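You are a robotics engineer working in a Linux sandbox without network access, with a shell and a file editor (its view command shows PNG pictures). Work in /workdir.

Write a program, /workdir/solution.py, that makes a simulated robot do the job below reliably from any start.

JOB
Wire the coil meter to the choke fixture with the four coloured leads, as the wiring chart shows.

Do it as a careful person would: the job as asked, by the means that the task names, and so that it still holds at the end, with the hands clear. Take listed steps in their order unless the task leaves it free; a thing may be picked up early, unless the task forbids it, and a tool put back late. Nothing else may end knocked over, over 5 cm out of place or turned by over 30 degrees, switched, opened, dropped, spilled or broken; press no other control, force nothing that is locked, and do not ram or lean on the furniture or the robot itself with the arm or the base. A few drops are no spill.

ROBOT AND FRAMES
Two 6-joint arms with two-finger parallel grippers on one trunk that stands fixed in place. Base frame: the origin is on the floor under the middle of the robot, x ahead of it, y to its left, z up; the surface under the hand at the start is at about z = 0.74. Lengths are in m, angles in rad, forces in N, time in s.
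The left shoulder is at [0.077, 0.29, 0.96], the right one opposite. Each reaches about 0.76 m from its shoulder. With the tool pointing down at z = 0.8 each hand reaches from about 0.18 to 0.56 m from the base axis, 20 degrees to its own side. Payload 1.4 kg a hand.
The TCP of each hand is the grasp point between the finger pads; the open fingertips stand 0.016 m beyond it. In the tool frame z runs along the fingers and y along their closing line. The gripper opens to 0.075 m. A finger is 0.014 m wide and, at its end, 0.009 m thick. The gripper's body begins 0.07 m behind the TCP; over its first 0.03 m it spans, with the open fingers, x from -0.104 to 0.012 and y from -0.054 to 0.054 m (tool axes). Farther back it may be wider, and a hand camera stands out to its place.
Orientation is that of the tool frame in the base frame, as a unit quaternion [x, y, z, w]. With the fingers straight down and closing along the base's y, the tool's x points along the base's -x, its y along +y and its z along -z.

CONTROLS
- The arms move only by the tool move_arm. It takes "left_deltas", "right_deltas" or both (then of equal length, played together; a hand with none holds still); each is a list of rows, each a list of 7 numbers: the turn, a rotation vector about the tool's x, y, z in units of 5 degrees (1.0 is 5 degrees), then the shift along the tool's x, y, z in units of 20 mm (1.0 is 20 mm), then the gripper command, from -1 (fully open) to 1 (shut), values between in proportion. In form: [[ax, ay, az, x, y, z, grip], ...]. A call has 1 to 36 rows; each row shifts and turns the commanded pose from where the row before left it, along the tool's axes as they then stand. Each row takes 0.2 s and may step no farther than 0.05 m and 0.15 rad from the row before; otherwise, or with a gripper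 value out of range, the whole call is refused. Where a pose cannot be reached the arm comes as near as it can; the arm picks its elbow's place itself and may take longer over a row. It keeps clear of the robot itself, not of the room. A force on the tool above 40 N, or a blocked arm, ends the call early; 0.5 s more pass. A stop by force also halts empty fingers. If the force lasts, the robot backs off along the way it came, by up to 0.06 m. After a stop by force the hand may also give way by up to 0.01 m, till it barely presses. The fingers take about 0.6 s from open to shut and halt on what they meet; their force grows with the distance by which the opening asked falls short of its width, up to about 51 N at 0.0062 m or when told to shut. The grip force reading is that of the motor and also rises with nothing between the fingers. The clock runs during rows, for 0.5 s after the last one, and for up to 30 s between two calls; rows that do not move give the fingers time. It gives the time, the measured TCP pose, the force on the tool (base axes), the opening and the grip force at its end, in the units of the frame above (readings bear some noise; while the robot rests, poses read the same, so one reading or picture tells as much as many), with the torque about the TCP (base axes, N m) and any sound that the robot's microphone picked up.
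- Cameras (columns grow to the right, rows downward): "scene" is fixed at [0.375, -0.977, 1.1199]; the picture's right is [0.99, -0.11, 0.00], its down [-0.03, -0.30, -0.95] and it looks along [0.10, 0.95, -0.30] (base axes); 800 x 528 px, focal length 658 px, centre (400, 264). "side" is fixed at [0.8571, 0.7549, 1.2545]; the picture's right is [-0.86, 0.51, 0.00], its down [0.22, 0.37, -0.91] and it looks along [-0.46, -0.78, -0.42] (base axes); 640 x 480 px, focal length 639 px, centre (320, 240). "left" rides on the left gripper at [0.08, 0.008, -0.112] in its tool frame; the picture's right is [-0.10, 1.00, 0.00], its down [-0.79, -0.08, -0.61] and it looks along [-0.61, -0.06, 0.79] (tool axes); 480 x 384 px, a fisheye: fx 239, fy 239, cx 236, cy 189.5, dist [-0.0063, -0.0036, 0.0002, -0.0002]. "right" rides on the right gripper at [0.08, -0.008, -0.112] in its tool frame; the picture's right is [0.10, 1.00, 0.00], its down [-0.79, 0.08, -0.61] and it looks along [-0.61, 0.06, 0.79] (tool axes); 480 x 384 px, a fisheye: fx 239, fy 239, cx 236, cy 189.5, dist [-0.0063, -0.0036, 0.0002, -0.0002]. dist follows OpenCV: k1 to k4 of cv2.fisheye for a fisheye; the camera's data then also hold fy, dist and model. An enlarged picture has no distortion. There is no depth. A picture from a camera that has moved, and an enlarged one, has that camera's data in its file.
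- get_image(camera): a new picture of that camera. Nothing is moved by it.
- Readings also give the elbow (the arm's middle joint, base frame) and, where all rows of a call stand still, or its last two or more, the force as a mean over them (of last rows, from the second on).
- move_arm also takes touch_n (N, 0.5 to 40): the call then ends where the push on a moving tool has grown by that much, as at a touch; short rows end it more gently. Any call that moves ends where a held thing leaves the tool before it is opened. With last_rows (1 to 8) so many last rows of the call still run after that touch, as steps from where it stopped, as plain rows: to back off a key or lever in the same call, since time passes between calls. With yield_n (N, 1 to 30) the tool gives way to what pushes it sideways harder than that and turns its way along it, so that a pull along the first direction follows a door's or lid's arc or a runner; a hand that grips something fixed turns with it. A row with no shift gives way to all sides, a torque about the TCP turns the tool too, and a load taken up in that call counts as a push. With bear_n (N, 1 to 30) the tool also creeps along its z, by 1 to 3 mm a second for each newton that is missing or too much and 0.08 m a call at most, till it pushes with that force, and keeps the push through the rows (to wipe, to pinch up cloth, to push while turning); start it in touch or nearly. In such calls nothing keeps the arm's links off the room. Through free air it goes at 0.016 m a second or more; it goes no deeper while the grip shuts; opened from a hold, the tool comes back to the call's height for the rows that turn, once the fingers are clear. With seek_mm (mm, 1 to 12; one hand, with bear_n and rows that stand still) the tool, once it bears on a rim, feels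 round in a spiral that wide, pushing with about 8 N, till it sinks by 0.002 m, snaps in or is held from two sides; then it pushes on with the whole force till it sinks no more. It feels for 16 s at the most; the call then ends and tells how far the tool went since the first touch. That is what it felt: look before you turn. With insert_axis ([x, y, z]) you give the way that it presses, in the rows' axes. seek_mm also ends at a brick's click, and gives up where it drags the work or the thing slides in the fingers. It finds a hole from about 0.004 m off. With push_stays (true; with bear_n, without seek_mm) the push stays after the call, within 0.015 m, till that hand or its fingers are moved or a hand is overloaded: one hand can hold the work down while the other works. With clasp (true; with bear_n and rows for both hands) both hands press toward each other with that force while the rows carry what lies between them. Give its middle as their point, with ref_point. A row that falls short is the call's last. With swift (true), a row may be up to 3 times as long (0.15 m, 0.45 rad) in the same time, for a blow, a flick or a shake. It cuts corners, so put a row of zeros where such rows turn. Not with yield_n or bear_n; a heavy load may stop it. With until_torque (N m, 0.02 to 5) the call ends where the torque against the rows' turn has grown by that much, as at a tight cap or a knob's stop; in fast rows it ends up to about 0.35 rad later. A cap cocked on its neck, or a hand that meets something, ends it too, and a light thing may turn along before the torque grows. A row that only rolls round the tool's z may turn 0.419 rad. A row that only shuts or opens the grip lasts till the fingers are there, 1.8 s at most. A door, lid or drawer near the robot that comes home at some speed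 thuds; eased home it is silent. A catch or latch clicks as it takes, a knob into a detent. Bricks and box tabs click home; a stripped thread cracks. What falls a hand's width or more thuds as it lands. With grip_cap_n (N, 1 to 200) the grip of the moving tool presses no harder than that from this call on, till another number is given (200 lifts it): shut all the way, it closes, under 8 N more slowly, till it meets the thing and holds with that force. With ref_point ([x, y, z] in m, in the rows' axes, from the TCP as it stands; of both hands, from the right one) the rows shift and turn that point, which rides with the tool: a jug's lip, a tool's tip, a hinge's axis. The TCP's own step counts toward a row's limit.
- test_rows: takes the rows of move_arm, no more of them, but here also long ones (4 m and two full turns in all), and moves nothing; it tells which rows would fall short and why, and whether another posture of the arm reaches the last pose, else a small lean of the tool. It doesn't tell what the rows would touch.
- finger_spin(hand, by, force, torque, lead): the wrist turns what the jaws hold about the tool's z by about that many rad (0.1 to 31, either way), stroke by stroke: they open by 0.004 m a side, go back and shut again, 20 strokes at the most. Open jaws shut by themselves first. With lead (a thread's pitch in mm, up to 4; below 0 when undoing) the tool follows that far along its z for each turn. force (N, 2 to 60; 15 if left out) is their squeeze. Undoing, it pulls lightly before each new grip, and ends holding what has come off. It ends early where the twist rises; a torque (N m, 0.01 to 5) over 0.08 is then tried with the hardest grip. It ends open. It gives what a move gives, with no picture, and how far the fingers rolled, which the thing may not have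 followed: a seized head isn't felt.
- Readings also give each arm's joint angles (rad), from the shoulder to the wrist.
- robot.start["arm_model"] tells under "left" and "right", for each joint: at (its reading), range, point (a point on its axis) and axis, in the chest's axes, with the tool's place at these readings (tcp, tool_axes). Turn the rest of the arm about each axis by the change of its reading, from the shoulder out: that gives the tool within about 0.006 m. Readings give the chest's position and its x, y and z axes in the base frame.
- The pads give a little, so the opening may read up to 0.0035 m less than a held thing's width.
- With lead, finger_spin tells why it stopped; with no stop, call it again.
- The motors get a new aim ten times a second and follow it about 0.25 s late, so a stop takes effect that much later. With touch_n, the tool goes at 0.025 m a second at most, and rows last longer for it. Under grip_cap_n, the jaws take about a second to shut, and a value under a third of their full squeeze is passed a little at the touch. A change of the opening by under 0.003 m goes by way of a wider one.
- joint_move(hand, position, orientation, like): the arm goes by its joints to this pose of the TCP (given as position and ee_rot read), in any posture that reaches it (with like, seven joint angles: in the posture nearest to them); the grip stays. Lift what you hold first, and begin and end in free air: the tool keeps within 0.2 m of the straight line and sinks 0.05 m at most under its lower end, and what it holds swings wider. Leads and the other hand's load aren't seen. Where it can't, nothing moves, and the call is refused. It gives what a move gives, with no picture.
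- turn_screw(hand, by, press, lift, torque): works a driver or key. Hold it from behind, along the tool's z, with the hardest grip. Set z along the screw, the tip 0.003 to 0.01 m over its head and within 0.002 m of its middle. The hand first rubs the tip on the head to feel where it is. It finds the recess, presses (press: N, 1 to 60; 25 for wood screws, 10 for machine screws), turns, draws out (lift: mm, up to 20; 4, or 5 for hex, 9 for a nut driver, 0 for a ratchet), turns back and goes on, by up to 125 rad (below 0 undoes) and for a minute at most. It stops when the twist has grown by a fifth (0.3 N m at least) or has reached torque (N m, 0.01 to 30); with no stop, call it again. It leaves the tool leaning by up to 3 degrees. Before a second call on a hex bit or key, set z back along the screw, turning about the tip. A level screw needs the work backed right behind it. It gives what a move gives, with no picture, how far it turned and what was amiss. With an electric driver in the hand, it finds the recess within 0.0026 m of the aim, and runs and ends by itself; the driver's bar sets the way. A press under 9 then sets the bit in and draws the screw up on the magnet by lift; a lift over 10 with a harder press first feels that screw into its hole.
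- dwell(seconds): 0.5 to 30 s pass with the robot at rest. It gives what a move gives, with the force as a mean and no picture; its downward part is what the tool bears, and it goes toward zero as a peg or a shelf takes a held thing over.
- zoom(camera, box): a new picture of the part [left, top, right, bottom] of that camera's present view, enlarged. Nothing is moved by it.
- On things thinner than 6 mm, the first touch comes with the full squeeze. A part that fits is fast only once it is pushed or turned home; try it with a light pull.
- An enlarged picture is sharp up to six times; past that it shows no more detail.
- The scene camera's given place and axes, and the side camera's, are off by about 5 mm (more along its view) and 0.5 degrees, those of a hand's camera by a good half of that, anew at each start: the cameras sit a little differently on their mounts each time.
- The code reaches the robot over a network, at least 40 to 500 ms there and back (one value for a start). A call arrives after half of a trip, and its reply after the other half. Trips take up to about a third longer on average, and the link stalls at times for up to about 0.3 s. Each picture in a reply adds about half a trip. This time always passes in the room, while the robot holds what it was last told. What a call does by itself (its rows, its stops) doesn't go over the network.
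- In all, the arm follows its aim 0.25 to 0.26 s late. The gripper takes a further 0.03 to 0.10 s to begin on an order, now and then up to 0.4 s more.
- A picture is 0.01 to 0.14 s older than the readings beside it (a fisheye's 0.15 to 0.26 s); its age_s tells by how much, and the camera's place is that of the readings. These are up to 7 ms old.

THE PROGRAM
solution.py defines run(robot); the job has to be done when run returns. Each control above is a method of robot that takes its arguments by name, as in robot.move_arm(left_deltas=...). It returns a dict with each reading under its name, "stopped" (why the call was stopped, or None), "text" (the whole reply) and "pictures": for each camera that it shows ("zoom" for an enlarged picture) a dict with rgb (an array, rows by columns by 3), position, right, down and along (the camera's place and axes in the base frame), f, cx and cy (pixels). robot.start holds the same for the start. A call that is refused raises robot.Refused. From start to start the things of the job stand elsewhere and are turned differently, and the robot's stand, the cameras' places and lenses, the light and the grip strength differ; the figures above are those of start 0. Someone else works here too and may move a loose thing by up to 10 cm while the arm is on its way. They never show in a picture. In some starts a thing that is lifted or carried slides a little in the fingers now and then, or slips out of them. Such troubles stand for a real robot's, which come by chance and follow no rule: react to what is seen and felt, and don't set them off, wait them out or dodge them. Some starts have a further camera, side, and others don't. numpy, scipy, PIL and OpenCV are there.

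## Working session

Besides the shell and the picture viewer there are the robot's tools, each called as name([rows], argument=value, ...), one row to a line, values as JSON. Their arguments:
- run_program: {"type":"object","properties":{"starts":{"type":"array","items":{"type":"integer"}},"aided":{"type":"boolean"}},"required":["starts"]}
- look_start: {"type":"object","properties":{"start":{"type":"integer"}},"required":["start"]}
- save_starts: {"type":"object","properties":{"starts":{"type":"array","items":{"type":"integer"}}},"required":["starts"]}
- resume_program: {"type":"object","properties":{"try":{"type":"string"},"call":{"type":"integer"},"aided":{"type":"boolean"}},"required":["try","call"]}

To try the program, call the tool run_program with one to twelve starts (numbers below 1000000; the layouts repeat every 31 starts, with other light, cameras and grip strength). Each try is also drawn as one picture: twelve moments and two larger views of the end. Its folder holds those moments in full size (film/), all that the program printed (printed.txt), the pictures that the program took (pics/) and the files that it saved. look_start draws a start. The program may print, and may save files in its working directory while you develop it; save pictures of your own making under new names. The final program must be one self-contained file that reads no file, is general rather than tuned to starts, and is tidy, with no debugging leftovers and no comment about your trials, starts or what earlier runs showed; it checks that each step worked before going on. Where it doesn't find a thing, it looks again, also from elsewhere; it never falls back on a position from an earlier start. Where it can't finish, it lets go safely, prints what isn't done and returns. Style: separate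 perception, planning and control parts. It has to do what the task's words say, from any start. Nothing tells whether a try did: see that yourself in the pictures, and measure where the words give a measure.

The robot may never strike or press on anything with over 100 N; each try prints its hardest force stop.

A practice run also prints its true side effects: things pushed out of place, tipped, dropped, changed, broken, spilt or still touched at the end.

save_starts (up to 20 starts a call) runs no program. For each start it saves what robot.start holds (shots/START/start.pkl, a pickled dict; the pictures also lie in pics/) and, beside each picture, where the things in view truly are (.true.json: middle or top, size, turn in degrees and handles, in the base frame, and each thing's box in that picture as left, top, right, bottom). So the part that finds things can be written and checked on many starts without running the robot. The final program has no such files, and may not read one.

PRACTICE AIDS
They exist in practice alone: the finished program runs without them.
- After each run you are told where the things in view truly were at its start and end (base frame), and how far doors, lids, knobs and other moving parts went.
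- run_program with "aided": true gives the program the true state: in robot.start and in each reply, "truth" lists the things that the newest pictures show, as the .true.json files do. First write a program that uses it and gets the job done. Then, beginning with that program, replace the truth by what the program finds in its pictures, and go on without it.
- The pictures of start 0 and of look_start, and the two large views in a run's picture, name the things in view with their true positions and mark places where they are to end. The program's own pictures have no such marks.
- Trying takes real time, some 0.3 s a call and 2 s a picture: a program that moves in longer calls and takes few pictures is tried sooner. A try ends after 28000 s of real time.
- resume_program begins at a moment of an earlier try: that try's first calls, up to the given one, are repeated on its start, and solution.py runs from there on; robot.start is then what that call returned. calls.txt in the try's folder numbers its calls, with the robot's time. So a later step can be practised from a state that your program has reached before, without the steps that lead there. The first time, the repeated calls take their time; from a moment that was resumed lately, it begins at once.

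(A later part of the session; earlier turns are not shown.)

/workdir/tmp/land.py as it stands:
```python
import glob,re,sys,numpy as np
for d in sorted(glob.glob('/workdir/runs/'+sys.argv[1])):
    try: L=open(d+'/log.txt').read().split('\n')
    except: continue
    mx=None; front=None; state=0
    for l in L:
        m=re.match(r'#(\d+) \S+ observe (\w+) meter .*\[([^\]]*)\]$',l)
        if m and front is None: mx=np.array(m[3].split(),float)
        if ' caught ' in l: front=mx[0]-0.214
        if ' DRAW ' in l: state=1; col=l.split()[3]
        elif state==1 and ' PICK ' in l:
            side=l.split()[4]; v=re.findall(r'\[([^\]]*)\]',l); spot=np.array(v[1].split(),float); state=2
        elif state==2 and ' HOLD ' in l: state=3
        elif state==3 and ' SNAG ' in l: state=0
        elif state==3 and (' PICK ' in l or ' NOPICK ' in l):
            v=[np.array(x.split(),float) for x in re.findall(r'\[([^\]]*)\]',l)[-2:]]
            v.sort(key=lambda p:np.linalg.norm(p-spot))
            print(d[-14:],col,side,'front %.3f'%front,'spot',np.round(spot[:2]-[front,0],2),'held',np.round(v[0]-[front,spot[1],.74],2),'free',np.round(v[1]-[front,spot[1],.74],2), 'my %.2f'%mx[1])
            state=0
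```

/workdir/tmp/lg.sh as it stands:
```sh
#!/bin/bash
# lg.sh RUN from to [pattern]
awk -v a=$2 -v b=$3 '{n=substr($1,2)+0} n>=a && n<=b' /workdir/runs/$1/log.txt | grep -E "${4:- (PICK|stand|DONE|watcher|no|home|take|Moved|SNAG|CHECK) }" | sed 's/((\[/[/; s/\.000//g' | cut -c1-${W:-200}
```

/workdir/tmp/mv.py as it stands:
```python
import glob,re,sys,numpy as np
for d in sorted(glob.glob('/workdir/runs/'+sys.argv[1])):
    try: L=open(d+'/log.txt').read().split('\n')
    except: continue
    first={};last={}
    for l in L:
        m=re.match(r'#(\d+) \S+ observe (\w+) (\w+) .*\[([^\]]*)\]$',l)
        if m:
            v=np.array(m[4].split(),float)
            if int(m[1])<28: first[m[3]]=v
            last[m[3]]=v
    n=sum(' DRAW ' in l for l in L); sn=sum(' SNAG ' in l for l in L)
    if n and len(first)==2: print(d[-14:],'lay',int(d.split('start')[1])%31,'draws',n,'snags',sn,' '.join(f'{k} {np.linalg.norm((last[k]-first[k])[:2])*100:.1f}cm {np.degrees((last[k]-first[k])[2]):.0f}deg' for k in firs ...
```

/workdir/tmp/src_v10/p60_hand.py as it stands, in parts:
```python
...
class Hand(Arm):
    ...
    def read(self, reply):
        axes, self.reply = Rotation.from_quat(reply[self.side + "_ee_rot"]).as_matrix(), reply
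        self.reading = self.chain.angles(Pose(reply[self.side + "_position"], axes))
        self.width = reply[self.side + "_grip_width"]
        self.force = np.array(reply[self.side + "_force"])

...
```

```bash
cd /workdir; python tmp/mv.py '034*'; python tmp/land.py '034*'; grep -h " EDGE " runs/034*/log.txt | cut -c1-170; for s in 94; do echo == $s; W=175 tmp/lg.sh 034_start$s 0 1010 " (PICK|DONE|SNAG|DRAW|NOPICK|UNPLUG|SPREAD|CABLE|EDGE) "; done
```

```text
s/034_start102 lay 9 draws 1 snags 0 meter 1.2cm -2deg fixture 0.8cm -1deg
s/034_start107 lay 14 draws 3 snags 1 meter 1.6cm -9deg fixture 0.3cm 2deg
s/034_start108 lay 15 draws 9 snags 1 meter 0.7cm -3deg fixture 0.6cm -2deg
s/034_start111 lay 18 draws 2 snags 0 meter 0.7cm -1deg fixture 0.5cm -0deg
s/034_start113 lay 20 draws 2 snags 0 meter 1.9cm -5deg fixture 1.3cm -6deg
s/034_start117 lay 24 draws 4 snags 0 meter 1.2cm -2deg fixture 2.1cm 4deg
s/034_start122 lay 29 draws 1 snags 0 meter 0.3cm 0deg fixture 2.9cm 11deg
ns/034_start94 lay 1 draws 10 snags 10 meter 3.0cm 15deg fixture 0.4cm -1deg
ns/034_start96 lay 3 draws 5 snags 0 meter 0.2cm 0deg fixture 0.4cm 0deg
ns/034_start97 lay 4 draws 2 snags 0 meter 0.4cm -0deg fixture 2.9cm 9deg
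ns/034_start98 lay 5 draws 1 snags 0 meter 0.7cm 1deg fixture 2.7cm 14deg
s/034_start102 red right front 0.250 spot [ 0.08 -0.57] held [0.1  0.01 0.01] free [0.04 0.08 0.01] my 0.01
s/034_start107 red right front 0.249 spot [ 0.1  -0.45] held [0.08 0.02 0.01] free [0.01 0.06 0.01] my 0.12
s/034_start108 red right front 0.238 spot [ 0.1  -0.47] held [0.11 0.01 0.01] free [0.24 0.39 0.04] my 0.12
s/034_start108 red right front 0.238 spot [ 0.05 -0.5 ] held [0.06 0.01 0.01] free [0.17 0.37 0.01] my 0.12
s/034_start108 red right front 0.238 spot [ 0.14 -0.47] held [ 0.16 -0.    0.01] free [0.22 0.01 0.01] my 0.12
s/034_start108 blue left front 0.238 spot [0.1  0.46] held [0.1  0.   0.01] free [ 0.23 -0.13  0.01] my 0.12
s/034_start111 blue left front 0.253 spot [0.09 0.41] held [0.07 0.   0.01] free [ 0.4  -0.04  0.01] my 0.06
s/034_start113 blue left front 0.247 spot [0.09 0.43] held [ 0.08 -0.01  0.01] free [ 0.07 -0.02  0.01] my 0.07
s/034_start113 red right front 0.247 spot [ 0.09 -0.5 ] held [ 0.09 -0.01  0.01] free [0.11 0.04 0.01] my 0.07
s/034_start117 red right front 0.288 spot [ 0.09 -0.35] held [0.08 0.01 0.01] free [ 0.08 -0.1   0.01] my 0.22
s/034_start117 blue left front 0.288 spot [0.09 0.55] held [ 0.1  -0.02  0.01] free [ 0.2  -0.33  0.07] my 0.22
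s/034_start117 blue left front 0.288 spot [0.08 0.58] held [ 0.08 -0.01  0.01] free [ 0.11 -0.2   0.01] my 0.22
s/034_start117 green right front 0.288 spot [ 0.09 -0.38] held [0.08 0.   0.01] free [ 0.15 -0.05  0.01] my 0.22
s/034_start122 red right front 0.296 spot [ 0.07 -0.47] held [0.04 0.   0.01] free [ 0.18 -0.01  0.01] my 0.12
ns/034_start94 blue left front 0.241 spot [0.11 0.41] held [ 0.09 -0.    0.01] free [ 0.27 -0.1   0.01] my 0.06
ns/034_start94 green right front 0.241 spot [ 0.11 -0.49] held [0.12 0.01 0.01] free [0.18 0.05 0.01] my 0.06
ns/034_start94 green right front 0.241 spot [ 0.09 -0.55] held [0.09 0.01 0.01] free [0.08 0.06 0.01] my 0.06
ns/034_start94 green right front 0.241 spot [ 0.15 -0.52] held [0.16 0.01 0.01] free [0.04 0.03 0.01] my 0.06
ns/034_start94 green right front 0.241 spot [ 0.11 -0.52] held [0.11 0.01 0.01] free [0.06 0.05 0.01] my 0.06
ns/034_start96 blue left front 0.297 spot [0.1  0.47] held [ 0.09 -0.    0.01] free [ 0.14 -0.45  0.01] my 0.11
ns/034_start96 red right front 0.297 spot [ 0.1  -0.43] held [ 0.24 -0.11  0.01] free [0.23 0.3  0.04] my 0.11
ns/034_start97 red right front 0.288 spot [ 0.09 -0.52] held [0.1  0.01 0.01] free [0.25 0.2  0.01] my 0.06
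ns/034_start97 red right front 0.288 spot [ 0.09 -0.48] held [ 0.09 -0.    0.01] free [0.26 0.18 0.01] my 0.06
ns/034_start98 red right front 0.287 spot [ 0.09 -0.45] held [ 0.08 -0.01  0.01] free [ 0.1  -0.05  0.01] my 0.12
#155 274s EDGE red [0.000 0.000 0.000] [0.421 -0.501 0.740] (([0.352 -0.563 0.869] -82.0 131) ([0.287 -0.491 0.747] -105.0 90))
#299 628s EDGE blue [0.070 0.000 0.000] [0.439 0.407 0.740] (([0.191 0.390 0.453] 138.0 22) ([0.338 0.476 0.868] 110.0 122))
#325 682s EDGE blue [0.000 0.000 0.000] [0.509 0.407 0.740] (([0.521 0.381 0.747] -116.0 90) ([0.338 0.474 0.866] 110.0 122))
#492 1023s EDGE red [0.000 0.000 0.000] [0.439 -0.383 0.740] (([0.266 -0.409 0.747] -79.0 90) ([0.333 -0.455 0.866] -100.0 177))
#238 401s EDGE red [0.000 0.000 0.000] [0.426 -0.396 0.740] (([0.345 -0.459 0.870] 70.0 121) ([0.480 -0.092 0.781] -67.0 90))
#312 518s EDGE red [0.000 0.000 0.000] [0.426 -0.426 0.740] (([0.303 -0.489 0.865] 72.0 121) ([0.406 -0.138 0.747] 30.0 89))
#531 882s EDGE red [0.070 0.000 0.000] [0.426 -0.396 0.740] (([0.342 -0.458 0.859] 95.0 66) ([0.300 -0.402 0.747] -41.0 90))
#556 924s EDGE red [0.000 0.000 0.000] [0.496 -0.396 0.740] (([0.343 -0.457 0.858] 96.0 65) ([0.533 -0.352 0.747] 95.0 90))
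#616 1026s EDGE red [0.070 0.000 0.000] [0.426 -0.426 0.740] (([0.305 -0.489 0.871] 87.0 103) ([0.256 -0.416 0.747] -81.0 90))
#642 1070s EDGE red [0.000 0.000 0.000] [0.496 -0.426 0.740] (([0.304 -0.488 0.869] 88.0 102) ([0.754 -0.491 0.747] 47.0 90))
#701 1174s EDGE red [0.000 0.000 0.000] [0.426 -0.396 0.740] (([0.396 -0.456 0.868] 41.0 121) ([0.455 -0.459 0.747] -1.000 90))
#922 1529s EDGE blue [0.070 0.000 0.000] [0.426 0.394 0.740] (([0.334 0.469 0.873] -84.0 124) ([0.217 0.394 0.452] 142.0 3))
#947 1571s EDGE blue [0.000 0.000 0.000] [0.496 0.394 0.740] (([0.340 0.470 0.872] -84.0 124) ([0.470 0.332 0.747] -57.0 90))
#163 287s EDGE blue [0.070 0.000 0.000] [0.430 0.371 0.740] (([0.219 0.410 0.363] 75.0 2) ([0.313 0.443 0.863] -76.0 155))
#188 332s EDGE blue [0.000 0.000 0.000] [0.500 0.371 0.740] (([0.650 0.367 0.747] 96.0 90) ([0.314 0.443 0.869] -76.0 155))
#249 438s EDGE blue [0.070 0.000 0.000] [0.430 0.341 0.740] (([0.221 0.357 0.411] 25.0 1) ([0.322 0.413 0.869] -52.0 122))
#274 482s EDGE blue [0.000 0.000 0.000] [0.500 0.341 0.740] (([0.653 0.370 0.747] 118.0 90) ([0.323 0.411 0.869] -52.0 122))
#440 769s EDGE blue [0.000 -0.050 0.000] [0.430 0.341 0.740] (([0.311 0.341 0.747] 135.0 90) ([0.320 0.412 0.858] -122.0 64))
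#464 812s EDGE blue [0.000 -0.050 0.000] [0.430 0.291 0.740] (([0.451 0.288 0.747] -174.0 90) ([0.318 0.410 0.858] -121.0 64))
#489 856s EDGE blue [0.070 0.000 0.000] [0.430 0.241 0.740] (([0.480 0.271 0.747] 58.0 90) ([0.318 0.412 0.858] -122.0 64))
#250 405s EDGE blue [0.000 0.000 0.000] [0.431 0.358 0.740] (([0.307 0.409 0.747] -79.0 90) ([0.336 0.424 0.871] -101.0 177))
#431 691s EDGE red [0.000 0.000 0.000] [0.431 -0.432 0.740] (([0.321 -0.503 0.872] -104.0 163) ([0.326 -0.473 0.747] -142.0 90))
#564 902s EDGE red [0.070 0.000 0.000] [0.431 -0.432 0.740] (([0.318 -0.428 0.747] 1.000 91) ([0.309 -0.500 0.858] -80.0 67))
#589 943s EDGE red [0.000 0.000 0.000] [0.501 -0.432 0.740] (([0.493 -0.374 0.750] 11.0 69) ([0.309 -0.502 0.859] -79.0 67))
#159 317s EDGE red [0.000 0.000 0.000] [0.470 -0.279 0.740] (([0.367 -0.453 0.747] 122.0 90) ([0.383 -0.347 0.870] -78.0 169))
#366 697s EDGE blue [0.000 0.000 0.000] [0.470 0.481 0.740] (([0.490 0.221 0.810] 164.0 34) ([0.378 0.553 0.871] -91.0 121))
#440 844s EDGE blue [0.000 0.000 0.000] [0.470 0.511 0.740] (([0.399 0.383 0.747] 113.0 90) ([0.369 0.582 0.867] 102.0 122))
#588 1136s EDGE green [0.000 0.000 0.000] [0.470 -0.309 0.740] (([0.385 -0.371 0.874] -122.0 169) ([0.444 -0.434 0.747] -61.0 90))
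#157 248s EDGE red [0.000 0.000 0.000] [0.483 -0.400 0.740] (([0.474 -0.481 0.747] -12.0 92) ([0.355 -0.473 0.869] -79.0 173))
#270 426s EDGE red [0.000 0.000 0.000] [0.483 -0.370 0.740] (([0.416 -0.431 0.747] -58.0 90) ([0.338 -0.437 0.857] -75.0 68))
#196 370s EDGE blue [0.000 -0.050 0.000] [0.422 0.341 0.740] (([0.337 0.412 0.865] -77.0 169) ([0.359 0.396 0.747] 140.0 90))
#221 417s EDGE blue [0.000 0.000 0.000] [0.422 0.291 0.740] (([0.340 0.413 0.866] -76.0 170) ([0.513 0.312 0.747] 120.0 90))
#432 804s EDGE green [0.070 0.000 0.000] [0.422 -0.449 0.740] (([0.241 -0.486 0.747] 122.0 90) ([0.332 -0.524 0.889] -91.0 122))
#513 959s EDGE green [0.000 0.000 0.000] [0.422 -0.419 0.740] (([0.347 -0.490 0.883] -91.0 112) ([0.421 -0.438 0.747] -161.0 90))
#641 1176s EDGE green [0.070 0.000 0.000] [0.422 -0.449 0.740] (([0.228 -0.478 0.747] 115.0 90) ([0.324 -0.515 0.875] -113.0 137))
#722 1324s EDGE green [0.000 0.000 0.000] [0.422 -0.479 0.740] (([0.334 -0.547 0.883] -80.0 119) ([0.313 -0.494 0.747] -112.0 90))
#804 1472s EDGE green [0.000 0.000 0.000] [0.422 -0.449 0.740] (([0.288 -0.492 0.747] 129.0 90) ([0.394 -0.516 0.883] 157.0 122))
#889 1629s EDGE green [0.000 0.000 0.000] [0.422 -0.449 0.740] (([0.347 -0.518 0.880] -70.0 117) ([0.305 -0.464 0.747] 95.0 90))
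#971 1787s EDGE green [0.070 0.000 0.000] [0.422 -0.449 0.740] (([0.299 -0.517 0.883] -107.0 127) ([0.256 -0.368 0.747] 36.0 90))
#162 276s EDGE blue [0.070 0.000 0.000] [0.484 0.402 0.740] (([0.270 0.532 0.517] 31.0 2) ([0.383 0.469 0.863] -99.0 167))
#188 320s EDGE blue [0.000 0.000 0.000] [0.554 0.402 0.740] (([0.453 0.019 0.747] 1.000 90) ([0.382 0.471 0.863] -99.0 167))
#297 501s EDGE blue [0.000 0.000 0.000] [0.484 0.372 0.740] (([0.546 0.356 0.747] -165.0 90) ([0.336 0.437 0.857] -92.0 66))
#637 1061s EDGE red [0.000 0.000 0.000] [0.484 -0.388 0.740] (([0.339 -0.454 0.856] -77.0 67) ([0.511 -0.096 0.788] 61.0 61))
#689 1149s EDGE red [0.000 0.000 0.000] [0.484 -0.388 0.740] (([0.419 -0.455 0.871] -128.0 119) ([0.521 -0.124 0.783] 56.0 73))
#750 1254s EDGE red [0.000 0.000 0.000] [0.484 -0.388 0.740] (([0.359 -0.453 0.867] -158.0 121) ([0.525 -0.125 0.784] -161.0 70))
#811 1360s EDGE red [0.000 0.000 0.000] [0.484 -0.358 0.740] (([0.390 -0.423 0.868] 1.000 123) ([0.538 -0.146 0.794] -174.0 40))
#973 1621s EDGE red [0.000 0.000 0.000] [0.484 -0.388 0.740] (([0.337 -0.452 0.857] -127.0 66) ([0.530 -0.131 0.784] 166.0 72))
#158 257s EDGE red [0.000 0.050 0.000] [0.472 -0.445 0.740] (([0.381 -0.502 0.869] -82.0 144) ([0.532 -0.657 0.468] -117.0 2))
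#184 299s EDGE red [0.000 0.000 0.000] [0.472 -0.395 0.740] (([0.388 -0.503 0.869] -82.0 143) ([0.532 -0.315 0.747] 44.0 90))
#281 454s EDGE red [0.000 0.000 0.000] [0.472 -0.445 0.740] (([0.371 -0.505 0.856] -59.0 67) ([0.602 -0.134 0.786] 13.0 100))
#339 547s EDGE red [0.070 0.000 0.000] [0.472 -0.415 0.740] (([0.391 -0.475 0.868] -133.0 123) ([0.292 -0.411 0.488] 157.0 10))
#365 590s EDGE red [0.000 0.000 0.000] [0.542 -0.415 0.740] (([0.388 -0.474 0.871] -133.0 123) ([0.538 -0.305 0.746] 41.0 90))
#148 259s EDGE red [0.000 0.000 0.000] [0.471 -0.378 0.740] (([0.369 -0.453 0.868] -100.0 134) ([0.392 -0.496 0.747] -81.0 90))
== 94
#28 55s PICK yellow left [0.422 0.373 0.746] 168.0 -12   None [0.425 0.414 0.746] -101.0 90) ([0.417 0.370 0.746] -101.0 90))
#70 129s DONE yellow meter -0.165 [0.452 0.388 0.747] -143.0 90) ([0.454 0.101 0.801] -106.0 2))
#74 137s PICK yellow left [0.458 0.383 0.745] 125.7 -32   None [0.452 0.388 0.747] -143.0 90) ([0.454 0.101 0.801] -106.0 2))
#119 222s DONE yellow fixture -0.750 [0.403 -0.087 0.786] -168.0 2) ([0.453 0.101 0.801] -106.0 1))
#123 229s DRAW blue [0.500 0.164 0.740]
#123 229s PICK blue left [0.410 0.212 0.745] 148.9 24   ([0.347 0.411 0.746] 180.0) [0.429 0.255 0.746] -120.0 90) ([0.408 0.217 0.747] -120.0 90))
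#152 288s DRAW blue [0.500 0.164 0.740]
#152 288s PICK blue left [0.425 0.280 0.745] 163.0 24   ([0.347 0.411 0.746] 180.0) [0.420 0.289 0.747] -107.0 90) ([0.479 0.353 0.750] -113.0 70))
#196 370s EDGE blue [0 -0.050 0] [0.422 0.341 0.740] [0.337 0.412 0.865] -77.0 169) ([0.359 0.396 0.747] 140.0 90))
#221 417s EDGE blue [0 0 0] [0.422 0.291 0.740] [0.340 0.413 0.866] -76.0 170) ([0.513 0.312 0.747] 120.0 90))
#238 449s PICK blue left [0.339 0.412 0.745] -178.0 -32   None [0.329 0.410 0.747] -86.0 90) ([0.514 0.311 0.747] 120.0 90))
#277 518s DONE blue meter -0.117 [0.438 0.033 0.800] -64.0 2) ([0.516 0.291 0.747] -142.0 90))
#282 528s PICK blue left [0.518 0.284 0.746] 126.4 12  regrip ([0.467 0.291 0.746] 150.0) [0.438 0.033 0.800] -64.0 2) ([0.515 0.290 0.747] -142.0 90))
#359 669s DONE blue fixture 4.5 [0.438 0.033 0.800] -63.0 1) ([0.392 -0.194 0.790] -123.0 4))
#364 680s PICK green right [0.288 -0.441 0.744] 176.8 -32   None [0.305 -0.439 0.746] -92.0 90) ([0.303 -0.482 0.746] -92.0 90))
#378 704s SNAG 24.8 [0.363 -0.258 0.909]
#389 723s DRAW green [0.411 -0.266 0.740]
#389 723s PICK green right [0.280 -0.487 0.744] -152.7 24   ([0.332 -0.519 0.746] 180.0) [0.297 -0.445 0.748] -82.0 81) ([0.299 -0.488 0.747] -62.0 90))
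#432 804s EDGE green [0.070 0 0] [0.422 -0.449 0.740] [0.241 -0.486 0.747] 122.0 90) ([0.332 -0.524 0.889] -91.0 122))
#433 807s SNAG 31.1 [0.327 -0.523 0.955]
#448 837s PICK green right [0.275 -0.501 0.746] -157.9 -32   None [0.289 -0.493 0.748] -67.0 81) ([0.346 -0.519 0.747] -98.0 90))
#461 861s SNAG 24.4 [0.352 -0.324 0.915]
#471 878s DRAW green [0.394 -0.263 0.740]
#471 878s PICK green right [0.278 -0.501 0.746] -159.6 24   ([0.347 -0.489 0.746] 180.0) [0.289 -0.494 0.749] -60.0 75) ([0.341 -0.524 0.747] -86.0 90))
#513 959s EDGE green [0 0 0] [0.422 -0.419 0.740] [0.347 -0.490 0.883] -91.0 112) ([0.421 -0.438 0.747] -161.0 90))
#526 985s PICK green right [0.347 -0.491 0.745] 179.7 -32   None [0.358 -0.478 0.749] -86.0 74) ([0.419 -0.437 0.747] -159.0 90))
#537 1002s PICK green right [0.405 -0.452 0.745] 110.9 -32   None [0.358 -0.478 0.749] -86.0 74) ([0.419 -0.437 0.746] -157.0 90))
#548 1021s PICK green right [0.455 -0.485 0.747] -172.0 0   ([0.472 -0.512 0.746] -150.0) [0.354 -0.480 0.748] -89.0 85) ([0.412 -0.439 0.747] -150.0 90))
#556 1032s CABLE [0.455 -0.483 0.747] [0.458 -0.483 0.758] 2.0
#566 1046s PICK green right [0.363 -0.555 0.746] -164.8 -32   None [0.378 -0.542 0.747] -72.0 86) ([0.410 -0.443 0.747] -151.0 90))
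#581 1070s SNAG 25.1 [0.454 -0.424 0.952]
#587 1082s NOPICK green fixture [0.378 -0.542 0.747] -72.0 87) ([0.410 -0.443 0.747] -151.0 91))
#592 1086s DRAW green [0.480 -0.277 0.740]
#592 1086s PICK green right [0.394 -0.463 0.746] 129.3 24   ([0.332 -0.519 0.746] 180.0) [0.379 -0.545 0.748] -70.0 83) ([0.408 -0.448 0.747] -140.0 90))
#641 1176s EDGE green [0.070 0 0] [0.422 -0.449 0.740] [0.228 -0.478 0.747] 115.0 90) ([0.324 -0.515 0.875] -113.0 137))
#642 1178s SNAG 36.2 [0.317 -0.524 0.944]
#657 1206s PICK green right [0.316 -0.512 0.745] 151.3 -32   None [0.267 -0.485 0.747] -63.0 87) ([0.332 -0.497 0.746] -117.0 90))
#669 1227s SNAG 25.6 [0.447 -0.508 0.925]
#678 1241s DRAW green [0.442 -0.273 0.740]
#678 1241s PICK green right [0.255 -0.497 0.745] -165.3 24   ([0.332 -0.549 0.746] 180.0) [0.270 -0.488 0.747] -75.0 88) ([0.334 -0.497 0.747] -131.0 90))
#722 1324s EDGE green [0 0 0] [0.422 -0.479 0.740] [0.334 -0.547 0.883] -80.0 119) ([0.313 -0.494 0.747] -112.0 90))
#735 1351s PICK green right [0.303 -0.506 0.746] 160.4 -32   None [0.331 -0.541 0.747] -65.0 86) ([0.319 -0.491 0.747] -108.0 90))
#748 1373s SNAG 24.5 [0.412 -0.389 0.939]
#758 1388s DRAW green [0.433 -0.272 0.740]
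#758 1388s PICK green right [0.309 -0.503 0.745] 142.0 24   ([0.392 -0.519 0.746] 180.0) [0.352 -0.559 0.747] 69.0 90) ([0.323 -0.490 0.746] 53.0 90))
#804 1472s EDGE green [0 0 0] [0.422 -0.449 0.740] [0.288 -0.492 0.747] 129.0 90) ([0.394 -0.516 0.883] 157.0 122))
#821 1504s PICK green right [0.270 -0.500 0.746] -144.3 -32   None [0.286 -0.490 0.747] 127.0 90) ([0.405 -0.510 0.747] -26.0 90))
#835 1530s SNAG 26.3 [0.364 -0.262 0.918]
#847 1550s DRAW green [0.375 -0.265 0.740]
#847 1550s PICK green right [0.272 -0.501 0.745] -172.9 24   ([0.347 -0.519 0.746] 180.0) [0.287 -0.490 0.747] -82.0 90) ([0.428 -0.533 0.747] 121.0 90))
#889 1629s EDGE green [0 0 0] [0.422 -0.449 0.740] [0.347 -0.518 0.880] -70.0 117) ([0.305 -0.464 0.747] 95.0 90))
#902 1655s PICK green right [0.290 -0.477 0.745] -175.4 -32   None [0.355 -0.514 0.746] -76.0 90) ([0.306 -0.464 0.747] 96.0 90))
#916 1680s SNAG 24.7 [0.365 -0.261 0.913]
#928 1703s DRAW green [0.416 -0.271 0.740]
#928 1703s PICK green right [0.339 -0.553 0.746] -127.6 24   ([0.302 -0.519 0.746] 180.0) [0.357 -0.542 0.747] -37.0 90) ([0.304 -0.459 0.747] 94.0 90))
#971 1787s EDGE green [0.070 0 0] [0.422 -0.449 0.740] [0.299 -0.517 0.883] -107.0 127) ([0.256 -0.368 0.747] 36.0 90))
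#972 1789s SNAG 33.6 [0.291 -0.520 0.950]
#982 1811s NOPICK green fixture [0.311 -0.513 0.746] -86.0 90) ([0.256 -0.368 0.747] 36.0 90))
#987 1818s DRAW green None
#987 1818s PICK green right [0.242 -0.381 0.745] 125.5 24   ([0.317 -0.489 0.746] 180.0) [0.311 -0.513 0.746] -86.0 90) ([0.256 -0.368 0.747] 36.0 90))
```

View /workdir/runs/034_start94/film.png

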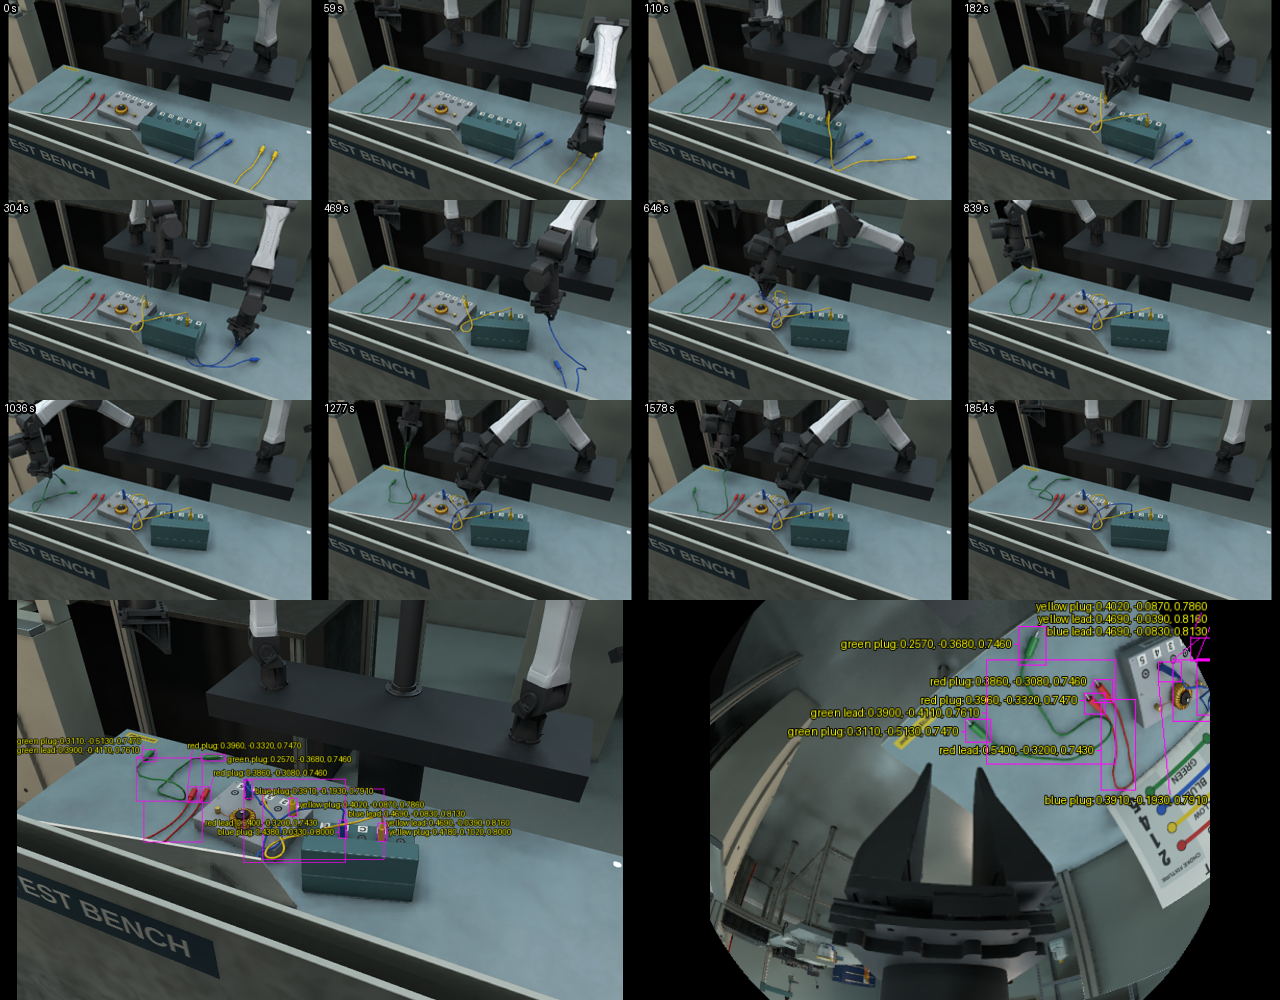

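```bash
cd /workdir; W=150 tmp/lg.sh 034_start94 360 436 " (play|SNAG|PICK|DRAW|take) "; W=150 tmp/lg.sh 034_start94 454 464 " (play|SNAG|PICK|DRAW) "
```

```text
#360 675s play left 27 [0.223 0.503 0.984] strain 7.8 F (0.900 0 0.800) w 0.026 (stops so far: 1)
#361 678s play right 11 [0.325 -0.490 0.856] strain 35.6 F (-1.300 1.300 -0.100) w 0.075 (stops so far: 1)
#362 680s play right 4 [0.296 -0.496 0.844] strain 3.1 F (0.900 0.600 0.100) w 0.075 (stops so far: 1)
#364 680s PICK green right [0.288 -0.441 0.744] 176.8 -32   None [0.305 -0.439 0.746] -92.0 90) ([0.303 -0.482 0.746] -92.0 90))
#365 685s play right 10 [0.310 -0.446 0.810] strain 20.7 F (-3.2 0.300 0.600) w 0.030 (stops so far: 1)
#366 686s play right 3 [0.298 -0.440 0.795] strain 3.2 F (-0.300 -0.200 -0.700) w 0.030 (stops so far: 1)
#367 686s take False 5.6 3.2 39.5 1.364 [0.284 -0.442 0.744] 0.838 [0.305 -0.439 0.746] -92.0 90) ([0.303 -0.482 0.746] -92.0 90))
#368 688s play right 4 [0.293 -0.441 0.771] strain 2.2 F (-0.300 0.300 0.900) w 0.030 (stops so far: 1)
#369 688s take False 0.898 1.813 16.0 0.386 [0.284 -0.442 0.744] 1.921 [0.305 -0.439 0.746] -92.0 90) ([0.303 -0.482 0.746] -92.0 90))
#370 691s play right 5 [0.292 -0.442 0.758] strain 5.2 F (-2.2 0.700 3.8) w 0.030 (stops so far: 1)
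#371 691s take True 0.103 0.890 0.917 1.222 [0.284 -0.442 0.746] 3.0 [0.305 -0.439 0.746] -92.0 90) ([0.303 -0.482 0.746] -92.0 90))
#372 693s play right 2 [0.292 -0.442 0.760] strain 1.198 F (-0.600 0.200 -0.600) w 0.011 (stops so far: 1)
#373 695s play right 5 [0.295 -0.448 0.813] strain 6.6 F (0.400 0.100 0.200) w 0.011 (stops so far: 1)
#374 696s play right 5 [0.298 -0.456 0.880] strain 13.6 F (-0.100 -0.200 -1) w 0.011 (stops so far: 1)
#375 698s play right 6 [0.320 -0.424 0.902] strain 18.2 F (2.1 -0.400 0.300) w 0.011 (stops so far: 1)
#376 700s play right 6 [0.344 -0.370 0.905] strain 21.1 F (1.100 0.400 0.600) w 0.011 (stops so far: 1)
#377 702s play right 6 [0.359 -0.311 0.913] strain 23.7 F (-0.200 -0.200 0.600) w 0.011 (stops so far: 1)
#378 704s play right 6 [0.363 -0.258 0.909] strain 24.8 F (0.900 0.300 0) w 0.011 (stops so far: 1)
#378 704s SNAG 24.8 [0.363 -0.258 0.909]
#379 707s play right 7 [0.360 -0.293 0.916] strain 24.1 F (-1.200 -0.800 -0.800) w 0.011 (stops so far: 1)
#380 709s play right 7 [0.345 -0.370 0.907] strain 20.3 F (-1 0.700 -1.300) w 0.011 (stops so far: 1)
#381 711s play right 7 [0.312 -0.438 0.901] strain 16.4 F (-3.0 1.100 -0.300) w 0.011 (stops so far: 1)
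#382 713s play right 6 [0.295 -0.453 0.845] strain 10.8 F (0.400 -0.200 0.900) w 0.011 (stops so far: 1)
#383 715s play right 6 [0.291 -0.441 0.762] strain 2.3 F (-1.200 -0.500 0.800) w 0.011 (stops so far: 1)
#384 717s play right 2 [0.291 -0.440 0.762] strain 2.3 F (-1 0 0.600) w 0.027 (stops so far: 1)
#385 718s play right 4 [0.288 -0.440 0.790] strain 3.6 F (0.800 -0.400 0.400) w 0.027 (stops so far: 1)
#386 721s play right 10 [0.276 -0.438 0.825] strain 18.0 F (1 -1 -0.600) w 0.027 (stops so far: 1)
#387 723s play right 5 [0.287 -0.442 0.841] strain 3.0 F (0.600 -0.400 0.100) w 0.027 (stops so far: 1)
#389 723s DRAW green [0.411 -0.266 0.740]
#389 723s PICK green right [0.280 -0.487 0.744] -152.7 24   ([0.332 -0.519 0.746] 180.0) [0.297 -0.445 0.748] -82.0 81) ([0.299 -0.488 0.747] -62.0 90
#390 728s play right 12 [0.279 -0.484 0.786] strain 11.3 F (-1.900 1.100 0.600) w 0.030 (stops so far: 1)
#391 728s take False 5.1 2.9 31.9 1.634 [0.281 -0.486 0.744] 0.593 [0.297 -0.445 0.748] -82.0 81) ([0.299 -0.488 0.747] -62.0 90))
#392 730s play right 4 [0.278 -0.488 0.771] strain 2.6 F (0.600 -0.100 0) w 0.030 (stops so far: 1)
#393 730s take False 3.1 0.518 17.1 0.181 [0.281 -0.487 0.743] 0.584 [0.297 -0.445 0.748] -82.0 81) ([0.299 -0.488 0.747] -62.0 90))
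#394 732s play right 5 [0.277 -0.488 0.755] strain 3.7 F (-2.1 1.400 6.4) w 0.030 (stops so far: 1)
#395 732s take True 2.9 0.783 0.457 0.591 [0.280 -0.487 0.744] 0.672 [0.297 -0.445 0.748] -82.0 81) ([0.299 -0.488 0.747] -62.0 90))
#396 734s play right 2 [0.278 -0.487 0.756] strain 1.502 F (-1.500 0.700 0.800) w 0.011 (stops so far: 1)
#397 740s play left 22 [0.379 -0.074 0.867] strain 8.0 F (-0.500 0.300 -0.400) w 0.026 (stops so far: 1)
#399 743s play left 6 [0.381 -0.082 0.821] strain 20.6 F (-0.200 1 4.7) w 0 (stops so far: 1)
#400 745s play left 6 [0.383 -0.084 0.817] strain 33.2 F (-2.2 2.7 10.3) w 0 (stops so far: 1)
#401 748s play left 8 [0.382 -0.082 0.817] strain 49.6 F (-0.700 0.200 9.9) w 0 (stops so far: 1)
#402 749s play right 5 [0.295 -0.457 0.792] strain 4.3 F (-0.200 -0.300 -1.100) w 0.011 (stops so far: 1)
#403 751s play right 5 [0.319 -0.422 0.835] strain 12.0 F (-0.500 0.200 -1.100) w 0.011 (stops so far: 1)
#404 753s play right 5 [0.345 -0.383 0.858] strain 19.2 F (-0.100 -0.300 -0.200) w 0.011 (stops so far: 1)
#405 755s play right 5 [0.372 -0.342 0.883] strain 26.8 F (0.200 -0.800 -0.300) w 0.011 (stops so far: 1)
#406 757s play right 5 [0.391 -0.313 0.917] strain 34.4 F (-0.400 0.700 -1.500) w 0.011 (stops so far: 1)
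#407 759s play right 6 [0.383 -0.317 0.977] strain 40.0 F (-0.100 0.700 -1.700) w 0.011 (stops so far: 1)
#408 761s play right 6 [0.373 -0.322 1.040] strain 47.7 F (-1 0 -1.100) w 0.011 (stops so far: 1)
#409 763s play right 6 [0.366 -0.325 1.093] strain 52.6 F (0 -0.500 0.600) w 0.011 (stops so far: 1)
#410 765s play right 6 [0.358 -0.330 1.150] strain 60.2 F (0.500 -1 -1) w 0.011 (stops so far: 1)
#411 767s play right 6 [0.350 -0.334 1.208] strain 67.8 F (-0.700 -0.800 -2.2) w 0.011 (stops so far: 1)
#412 768s play right 4 [0.344 -0.336 1.247] strain 71.0 F (-0.900 0.600 -2.1) w 0.011 (stops so far: 1)
#413 770s play right 5 [0.3 -0.3 1.3] strain 76.8 F (-0.200 1 0) w 0.011 (stops so far: 1)
#414 772s play right 5 [0.3 -0.4 1.3] strain 82.0 F (0 0.500 0.100) w 0.011 (stops so far: 1)
#415 774s play right 5 [0.3 -0.4 1.3] strain 80.0 F (0.300 2.0 0.400) w 0.011 (stops so far: 1)
#416 776s play right 5 [0.2 -0.4 1.3] strain 77.4 F (1.800 0.700 0.600) w 0.011 (stops so far: 1)
#417 778s play right 5 [0.2 -0.5 1.3] strain 71.1 F (-0.400 0.300 0.700) w 0.011 (stops so far: 1)
#418 779s play right 5 [0.197 -0.482 1.285] strain 71.4 F (-1.300 -0.800 -2.0) w 0.011 (stops so far: 1)
#419 781s play right 4 [0.222 -0.485 1.248] strain 69.3 F (0.300 -0.700 0.500) w 0.011 (stops so far: 1)
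#420 783s play right 5 [0.253 -0.487 1.201] strain 63.8 F (-0.400 -0.600 -0.700) w 0.011 (stops so far: 1)
#421 785s play right 5 [0.285 -0.491 1.154] strain 58.8 F (0 -0.300 -0.200) w 0.011 (stops so far: 1)
#422 786s play right 5 [0.319 -0.494 1.106] strain 51.7 F (-0.300 1.400 0.200) w 0.011 (stops so far: 1)
#423 788s play right 5 [0.353 -0.497 1.057] strain 45.4 F (-0.500 1 -0.200) w 0.011 (stops so far: 1)
#424 790s play right 4 [0.381 -0.502 1.017] strain 41.4 F (-0.400 0.600 -1.400) w 0.011 (stops so far: 1)
#425 792s play right 5 [0.394 -0.509 0.955] strain 33.5 F (-0.200 -0.100 0.600) w 0.011 (stops so far: 1)
#426 794s play right 5 [0.400 -0.516 0.900] strain 27.1 F (0.600 0.100 0.700) w 0.011 (stops so far: 1)
#427 796s play right 5 [0.406 -0.523 0.845] strain 20.6 F (0 0 0.500) w 0.011 (stops so far: 1)
#428 797s play right 5 [0.383 -0.525 0.795] strain 12.2 F (1.100 -1.100 0.500) w 0.011 (stops so far: 1)
#429 799s play right 5 [0.325 -0.521 0.766] strain 2.2 F (-0.300 -0.500 -0.900) w 0.011 (stops so far: 1)
#430 801s play left 7 [0.381 -0.079 0.852] strain 5.6 F (-0.200 0.100 -0.200) w 0 (stops so far: 1)
#431 804s play right 11 [0.318 -0.526 0.894] strain 23.8 F (-0.600 1.200 -0.300) w 0.011 (stops so far: 1)
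#433 807s play right 5 [0.327 -0.523 0.955] strain 31.1 F (1 0 -0.800) w 0.011 (stops so far: 1)
#433 807s SNAG 31.1 [0.327 -0.523 0.955]
#434 809s play right 6 [0.301 -0.532 0.906] strain 21.3 F (0.300 -0.700 0) w 0.011 (stops so far: 1)
#435 811s play right 6 [0.303 -0.528 0.847] strain 12.1 F (1.300 -1 -0.200) w 0.011 (stops so far: 1)
#436 813s play right 6 [0.327 -0.520 0.768] strain 2.5 F (-0.200 0.100 0.400) w 0.011 (stops so far: 1)
#454 848s play right 5 [0.280 -0.495 0.761] strain 5.8 F (-0.100 2.0 3.6) w 0.030 (stops so far: 1)
#456 850s play right 2 [0.280 -0.494 0.763] strain 1.967 F (-0.600 -0.700 0) w 0.011 (stops so far: 1)
#457 852s play right 5 [0.275 -0.498 0.827] strain 7.4 F (0.400 0.900 -0.400) w 0.011 (stops so far: 1)
#458 854s play right 5 [0.270 -0.501 0.901] strain 13.3 F (0.200 1 0.600) w 0.011 (stops so far: 1)
#459 856s play right 7 [0.304 -0.446 0.906] strain 16.8 F (0.700 -0.800 0.300) w 0.011 (stops so far: 1)
#460 859s play right 7 [0.332 -0.384 0.908] strain 21.1 F (1.100 -1.200 1.200) w 0.011 (stops so far: 1)
#461 861s play right 6 [0.352 -0.324 0.915] strain 24.4 F (1 0.100 -0.300) w 0.011 (stops so far: 1)
#461 861s SNAG 24.4 [0.352 -0.324 0.915]
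#462 863s play right 7 [0.330 -0.392 0.909] strain 20.0 F (0.900 -0.100 -0.400) w 0.011 (stops so far: 1)
#463 865s play right 8 [0.291 -0.468 0.906] strain 15.5 F (-0.600 1 0.300) w 0.011 (stops so far: 1)
#464 868s play right 7 [0.273 -0.501 0.857] strain 10.2 F (-0.600 1 0.300) w 0.011 (stops so far: 1)
```

```bash
cd /workdir; cat > tmp/strain.py <<'E'
import glob,re,sys,numpy as np
for d in sorted(glob.glob('/workdir/runs/'+sys.argv[1])):
    try: L=open(d+'/log.txt').read().split('\n')
    except: continue
    s=d[-14:]
    for side in ('left','right'):
        free=[];carry=[]
        for l in L:
            m=re.match(r'#(\d+) \S+ play (\w+) (\d+) \[([^\]]*)\] strain (\S+) F \(([^)]*)\) w (\S+)',l)
            if m and m[2]==side and float(m[4].split()[2])>0.86:
                (carry if 0.008<float(m[7])<0.014 else free).append((float(m[5]),np.linalg.norm(np.array(m[6].split(),float))))
        for a in (free,carry):
            a=np.array(a or [(0,0)]); s+=' | %s n%3d str %4.1f %4.1f F %3.1f %4.1f'%(side[0],len(a),np.median(a[:,0]),np.percentile(a[:,0],95),np.median(a[:,1]),np.percentile(a[:,1],95))
    print(s)
E
python tmp/strain.py '03*'
```

```text
ns/030_start62 | l n 10 str  2.1  3.5 F 1.0  1.8 | l n 13 str  2.0  3.4 F 1.6  2.5 | r n 10 str  3.0  3.9 F 1.2  2.0 | r n 12 str  2.4  3.4 F 1.3  2.1
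ns/030_start68 | l n  9 str  2.3  5.0 F 1.1  2.7 | l n 12 str  3.0  6.2 F 1.4  4.5 | r n 10 str  2.2  4.2 F 1.2  2.5 | r n 13 str  4.1  5.5 F 1.6  3.2
ns/031_start76 | l n 33 str  2.4  5.0 F 1.3  2.7 | l n 57 str  5.0 33.9 F 1.9 11.0 | r n 39 str  3.5  9.9 F 1.3  3.3 | r n 69 str  4.8 52.1 F 1.5 11.5
ns/031_start88 | l n 18 str  2.3  3.5 F 1.1  3.1 | l n 18 str  3.5  7.1 F 2.2  4.6 | r n 20 str  2.3  7.2 F 1.2  2.7 | r n 34 str  4.0 11.5 F 2.0  5.0
ns/031_start90 | l n 22 str  2.6  4.2 F 1.2  2.3 | l n 32 str  4.8  6.9 F 1.7  4.4 | r n 30 str  2.5  3.8 F 1.3  3.9 | r n 17 str  2.9  6.9 F 1.1  3.0
ns/032_start72 | l n 12 str  4.2 12.2 F 1.3  2.3 | l n  1 str  0.0  0.0 F 0.0  0.0 | r n 11 str  1.6  4.3 F 1.2  1.4 | r n  1 str  0.0  0.0 F 0.0  0.0
s/033_start103 | l n 14 str  1.8  9.3 F 1.4  2.7 | l n 26 str  3.3  5.7 F 1.9  3.2 | r n 19 str  1.5 59.0 F 1.0  5.1 | r n 26 str  2.8  6.0 F 1.8  2.9
ns/033_start63 | l n 18 str  2.3  4.4 F 1.2  2.3 | l n 48 str  3.8 45.4 F 2.1 11.7 | r n 18 str  2.3  4.0 F 1.2  2.7 | r n 27 str  3.2  4.4 F 1.5  2.4
ns/033_start66 | l n 21 str  1.5  2.9 F 1.4  2.4 | l n 24 str  2.9  4.3 F 1.4  4.0 | r n 21 str  2.7  5.0 F 1.1  2.9 | r n 80 str  3.5 27.5 F 2.2  7.3
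ns/033_start67 | l n 22 str  2.4  4.3 F 1.1  3.0 | l n 23 str  3.6  5.4 F 1.7  5.1 | r n 24 str  1.6  4.6 F 1.3  2.2 | r n 48 str  3.8  6.6 F 2.0  4.7
ns/033_start69 | l n 15 str  3.2  4.4 F 1.0  2.2 | l n 59 str  4.0  6.6 F 1.7  4.1 | r n 23 str  1.4  3.7 F 1.2  3.5 | r n 23 str  2.2  4.4 F 1.3  2.0
ns/033_start79 | l n 23 str  4.1  7.0 F 1.0  2.1 | l n 18 str  4.3  6.0 F 2.2  5.9 | r n 23 str  3.8  6.0 F 1.1  2.3 | r n 34 str  4.4  7.8 F 2.0  4.8
ns/033_start81 | l n 19 str  1.7  3.4 F 1.3  2.1 | l n 31 str  3.6  5.8 F 1.9  4.5 | r n 25 str  3.3  6.6 F 1.4  3.0 | r n 16 str  4.9  7.4 F 2.1  5.5
ns/033_start82 | l n 32 str  3.2  9.5 F 1.3  2.8 | l n 99 str  4.7 40.9 F 1.8 11.1 | r n 30 str  2.4  4.9 F 1.2  2.5 | r n 49 str  3.5 23.7 F 1.7  9.6
ns/033_start84 | l n 20 str  3.9 10.1 F 1.3  3.1 | l n 35 str  3.2  5.3 F 1.5  2.5 | r n 17 str  3.1  4.5 F 1.4  2.4 | r n 18 str  2.6  4.5 F 1.9  3.2
ns/033_start85 | l n 16 str  2.3  8.9 F 1.4  2.9 | l n 45 str  4.9  8.5 F 2.0  4.1 | r n 22 str  2.3  4.6 F 1.1  3.0 | r n 16 str  4.2  6.3 F 1.5  5.3
ns/033_start86 | l n126 str  2.3  5.0 F 1.6  5.0 | l n 58 str  4.2  7.0 F 1.9  5.5 | r n 46 str  2.5  5.1 F 1.4  2.8 | r n 52 str  4.8 34.6 F 1.8 10.9
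ns/033_start91 | l n 24 str  2.9  5.3 F 1.2  2.7 | l n 25 str  3.2  6.9 F 2.1  6.2 | r n 24 str  3.5  7.3 F 1.2  2.7 | r n 49 str  4.7 32.9 F 1.9  7.4
s/034_start102 | l n 17 str  3.6  7.6 F 1.3  2.7 | l n 23 str  4.5 11.3 F 2.1  4.8 | r n 19 str  2.7  5.5 F 1.3  2.4 | r n 49 str  5.6 17.8 F 1.6  7.4
s/034_start107 | l n 20 str  2.3  5.9 F 1.1  2.9 | l n 89 str  4.3 33.7 F 1.6  9.0 | r n 24 str  2.8  4.3 F 1.3  2.4 | r n 47 str  4.1 38.1 F 1.4  7.7
s/034_start108 | l n 30 str  2.5  5.5 F 1.0  2.7 | l n 65 str  3.2 25.3 F 1.6  8.0 | r n 30 str  2.4  4.9 F 1.5  2.8 | r n190 str  2.8  6.8 F 1.5  3.8
s/034_start111 | l n 28 str  3.4  6.7 F 1.3  2.1 | l n213 str  3.8  7.0 F 1.3  3.5 | r n 31 str  2.2  4.0 F 1.0  2.4 | r n 27 str  2.3  3.9 F 1.5  3.3
s/034_start113 | l n 22 str  3.5  6.1 F 1.4  2.3 | l n 51 str  3.3 16.5 F 1.6  7.4 | r n 23 str  3.1  6.2 F 1.1  1.8 | r n104 str  5.0 21.7 F 1.5  8.0
s/034_start117 | l n 23 str  3.5  8.3 F 1.1  3.5 | l n 79 str  4.9  9.6 F 1.8  4.9 | r n 25 str  3.1  6.5 F 1.3  2.2 | r n 68 str  4.1 31.8 F 2.1  9.1
s/034_start119 | l n 20 str  2.1  3.1 F 1.3  3.3 | l n 19 str  5.8  8.3 F 2.3  5.5 | r n 21 str  3.3  6.8 F 0.8  1.7 | r n 48 str  4.0  7.6 F 2.0  5.4
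s/034_start122 | l n 21 str  1.9  3.3 F 1.4  2.1 | l n 25 str  3.6  6.4 F 1.7  4.9 | r n 22 str  4.5 10.1 F 1.3  2.4 | r n 81 str  4.1 28.0 F 1.9  7.5
ns/034_start94 | l n 27 str  8.0  9.8 F 1.1  3.1 | l n 76 str  3.0 28.4 F 1.6  9.1 | r n 39 str  4.4 37.9 F 1.2  2.1 | r n216 str 43.6 79.3 F 1.3  2.9
ns/034_start96 | l n 32 str  2.8  7.3 F 1.3  2.1 | l n105 str  3.2  7.6 F 1.9  5.8 | r n 45 str  2.3  5.6 F 1.3  3.5 | r n138 str  4.6 27.1 F 1.6  5.1
ns/034_start97 | l n 23 str  3.6  5.1 F 1.3  4.6 | l n 22 str  3.7  6.2 F 1.7  4.1 | r n 28 str  3.5  7.7 F 1.2  2.7 | r n148 str  4.5  9.5 F 1.8  5.3
ns/034_start98 | l n 17 str  1.9  6.2 F 1.2  2.4 | l n 23 str  4.0  5.9 F 1.3  3.3 | r n 19 str  3.6  7.4 F 1.4  2.4 | r n 49 str  3.2  7.1 F 1.8  3.8
```

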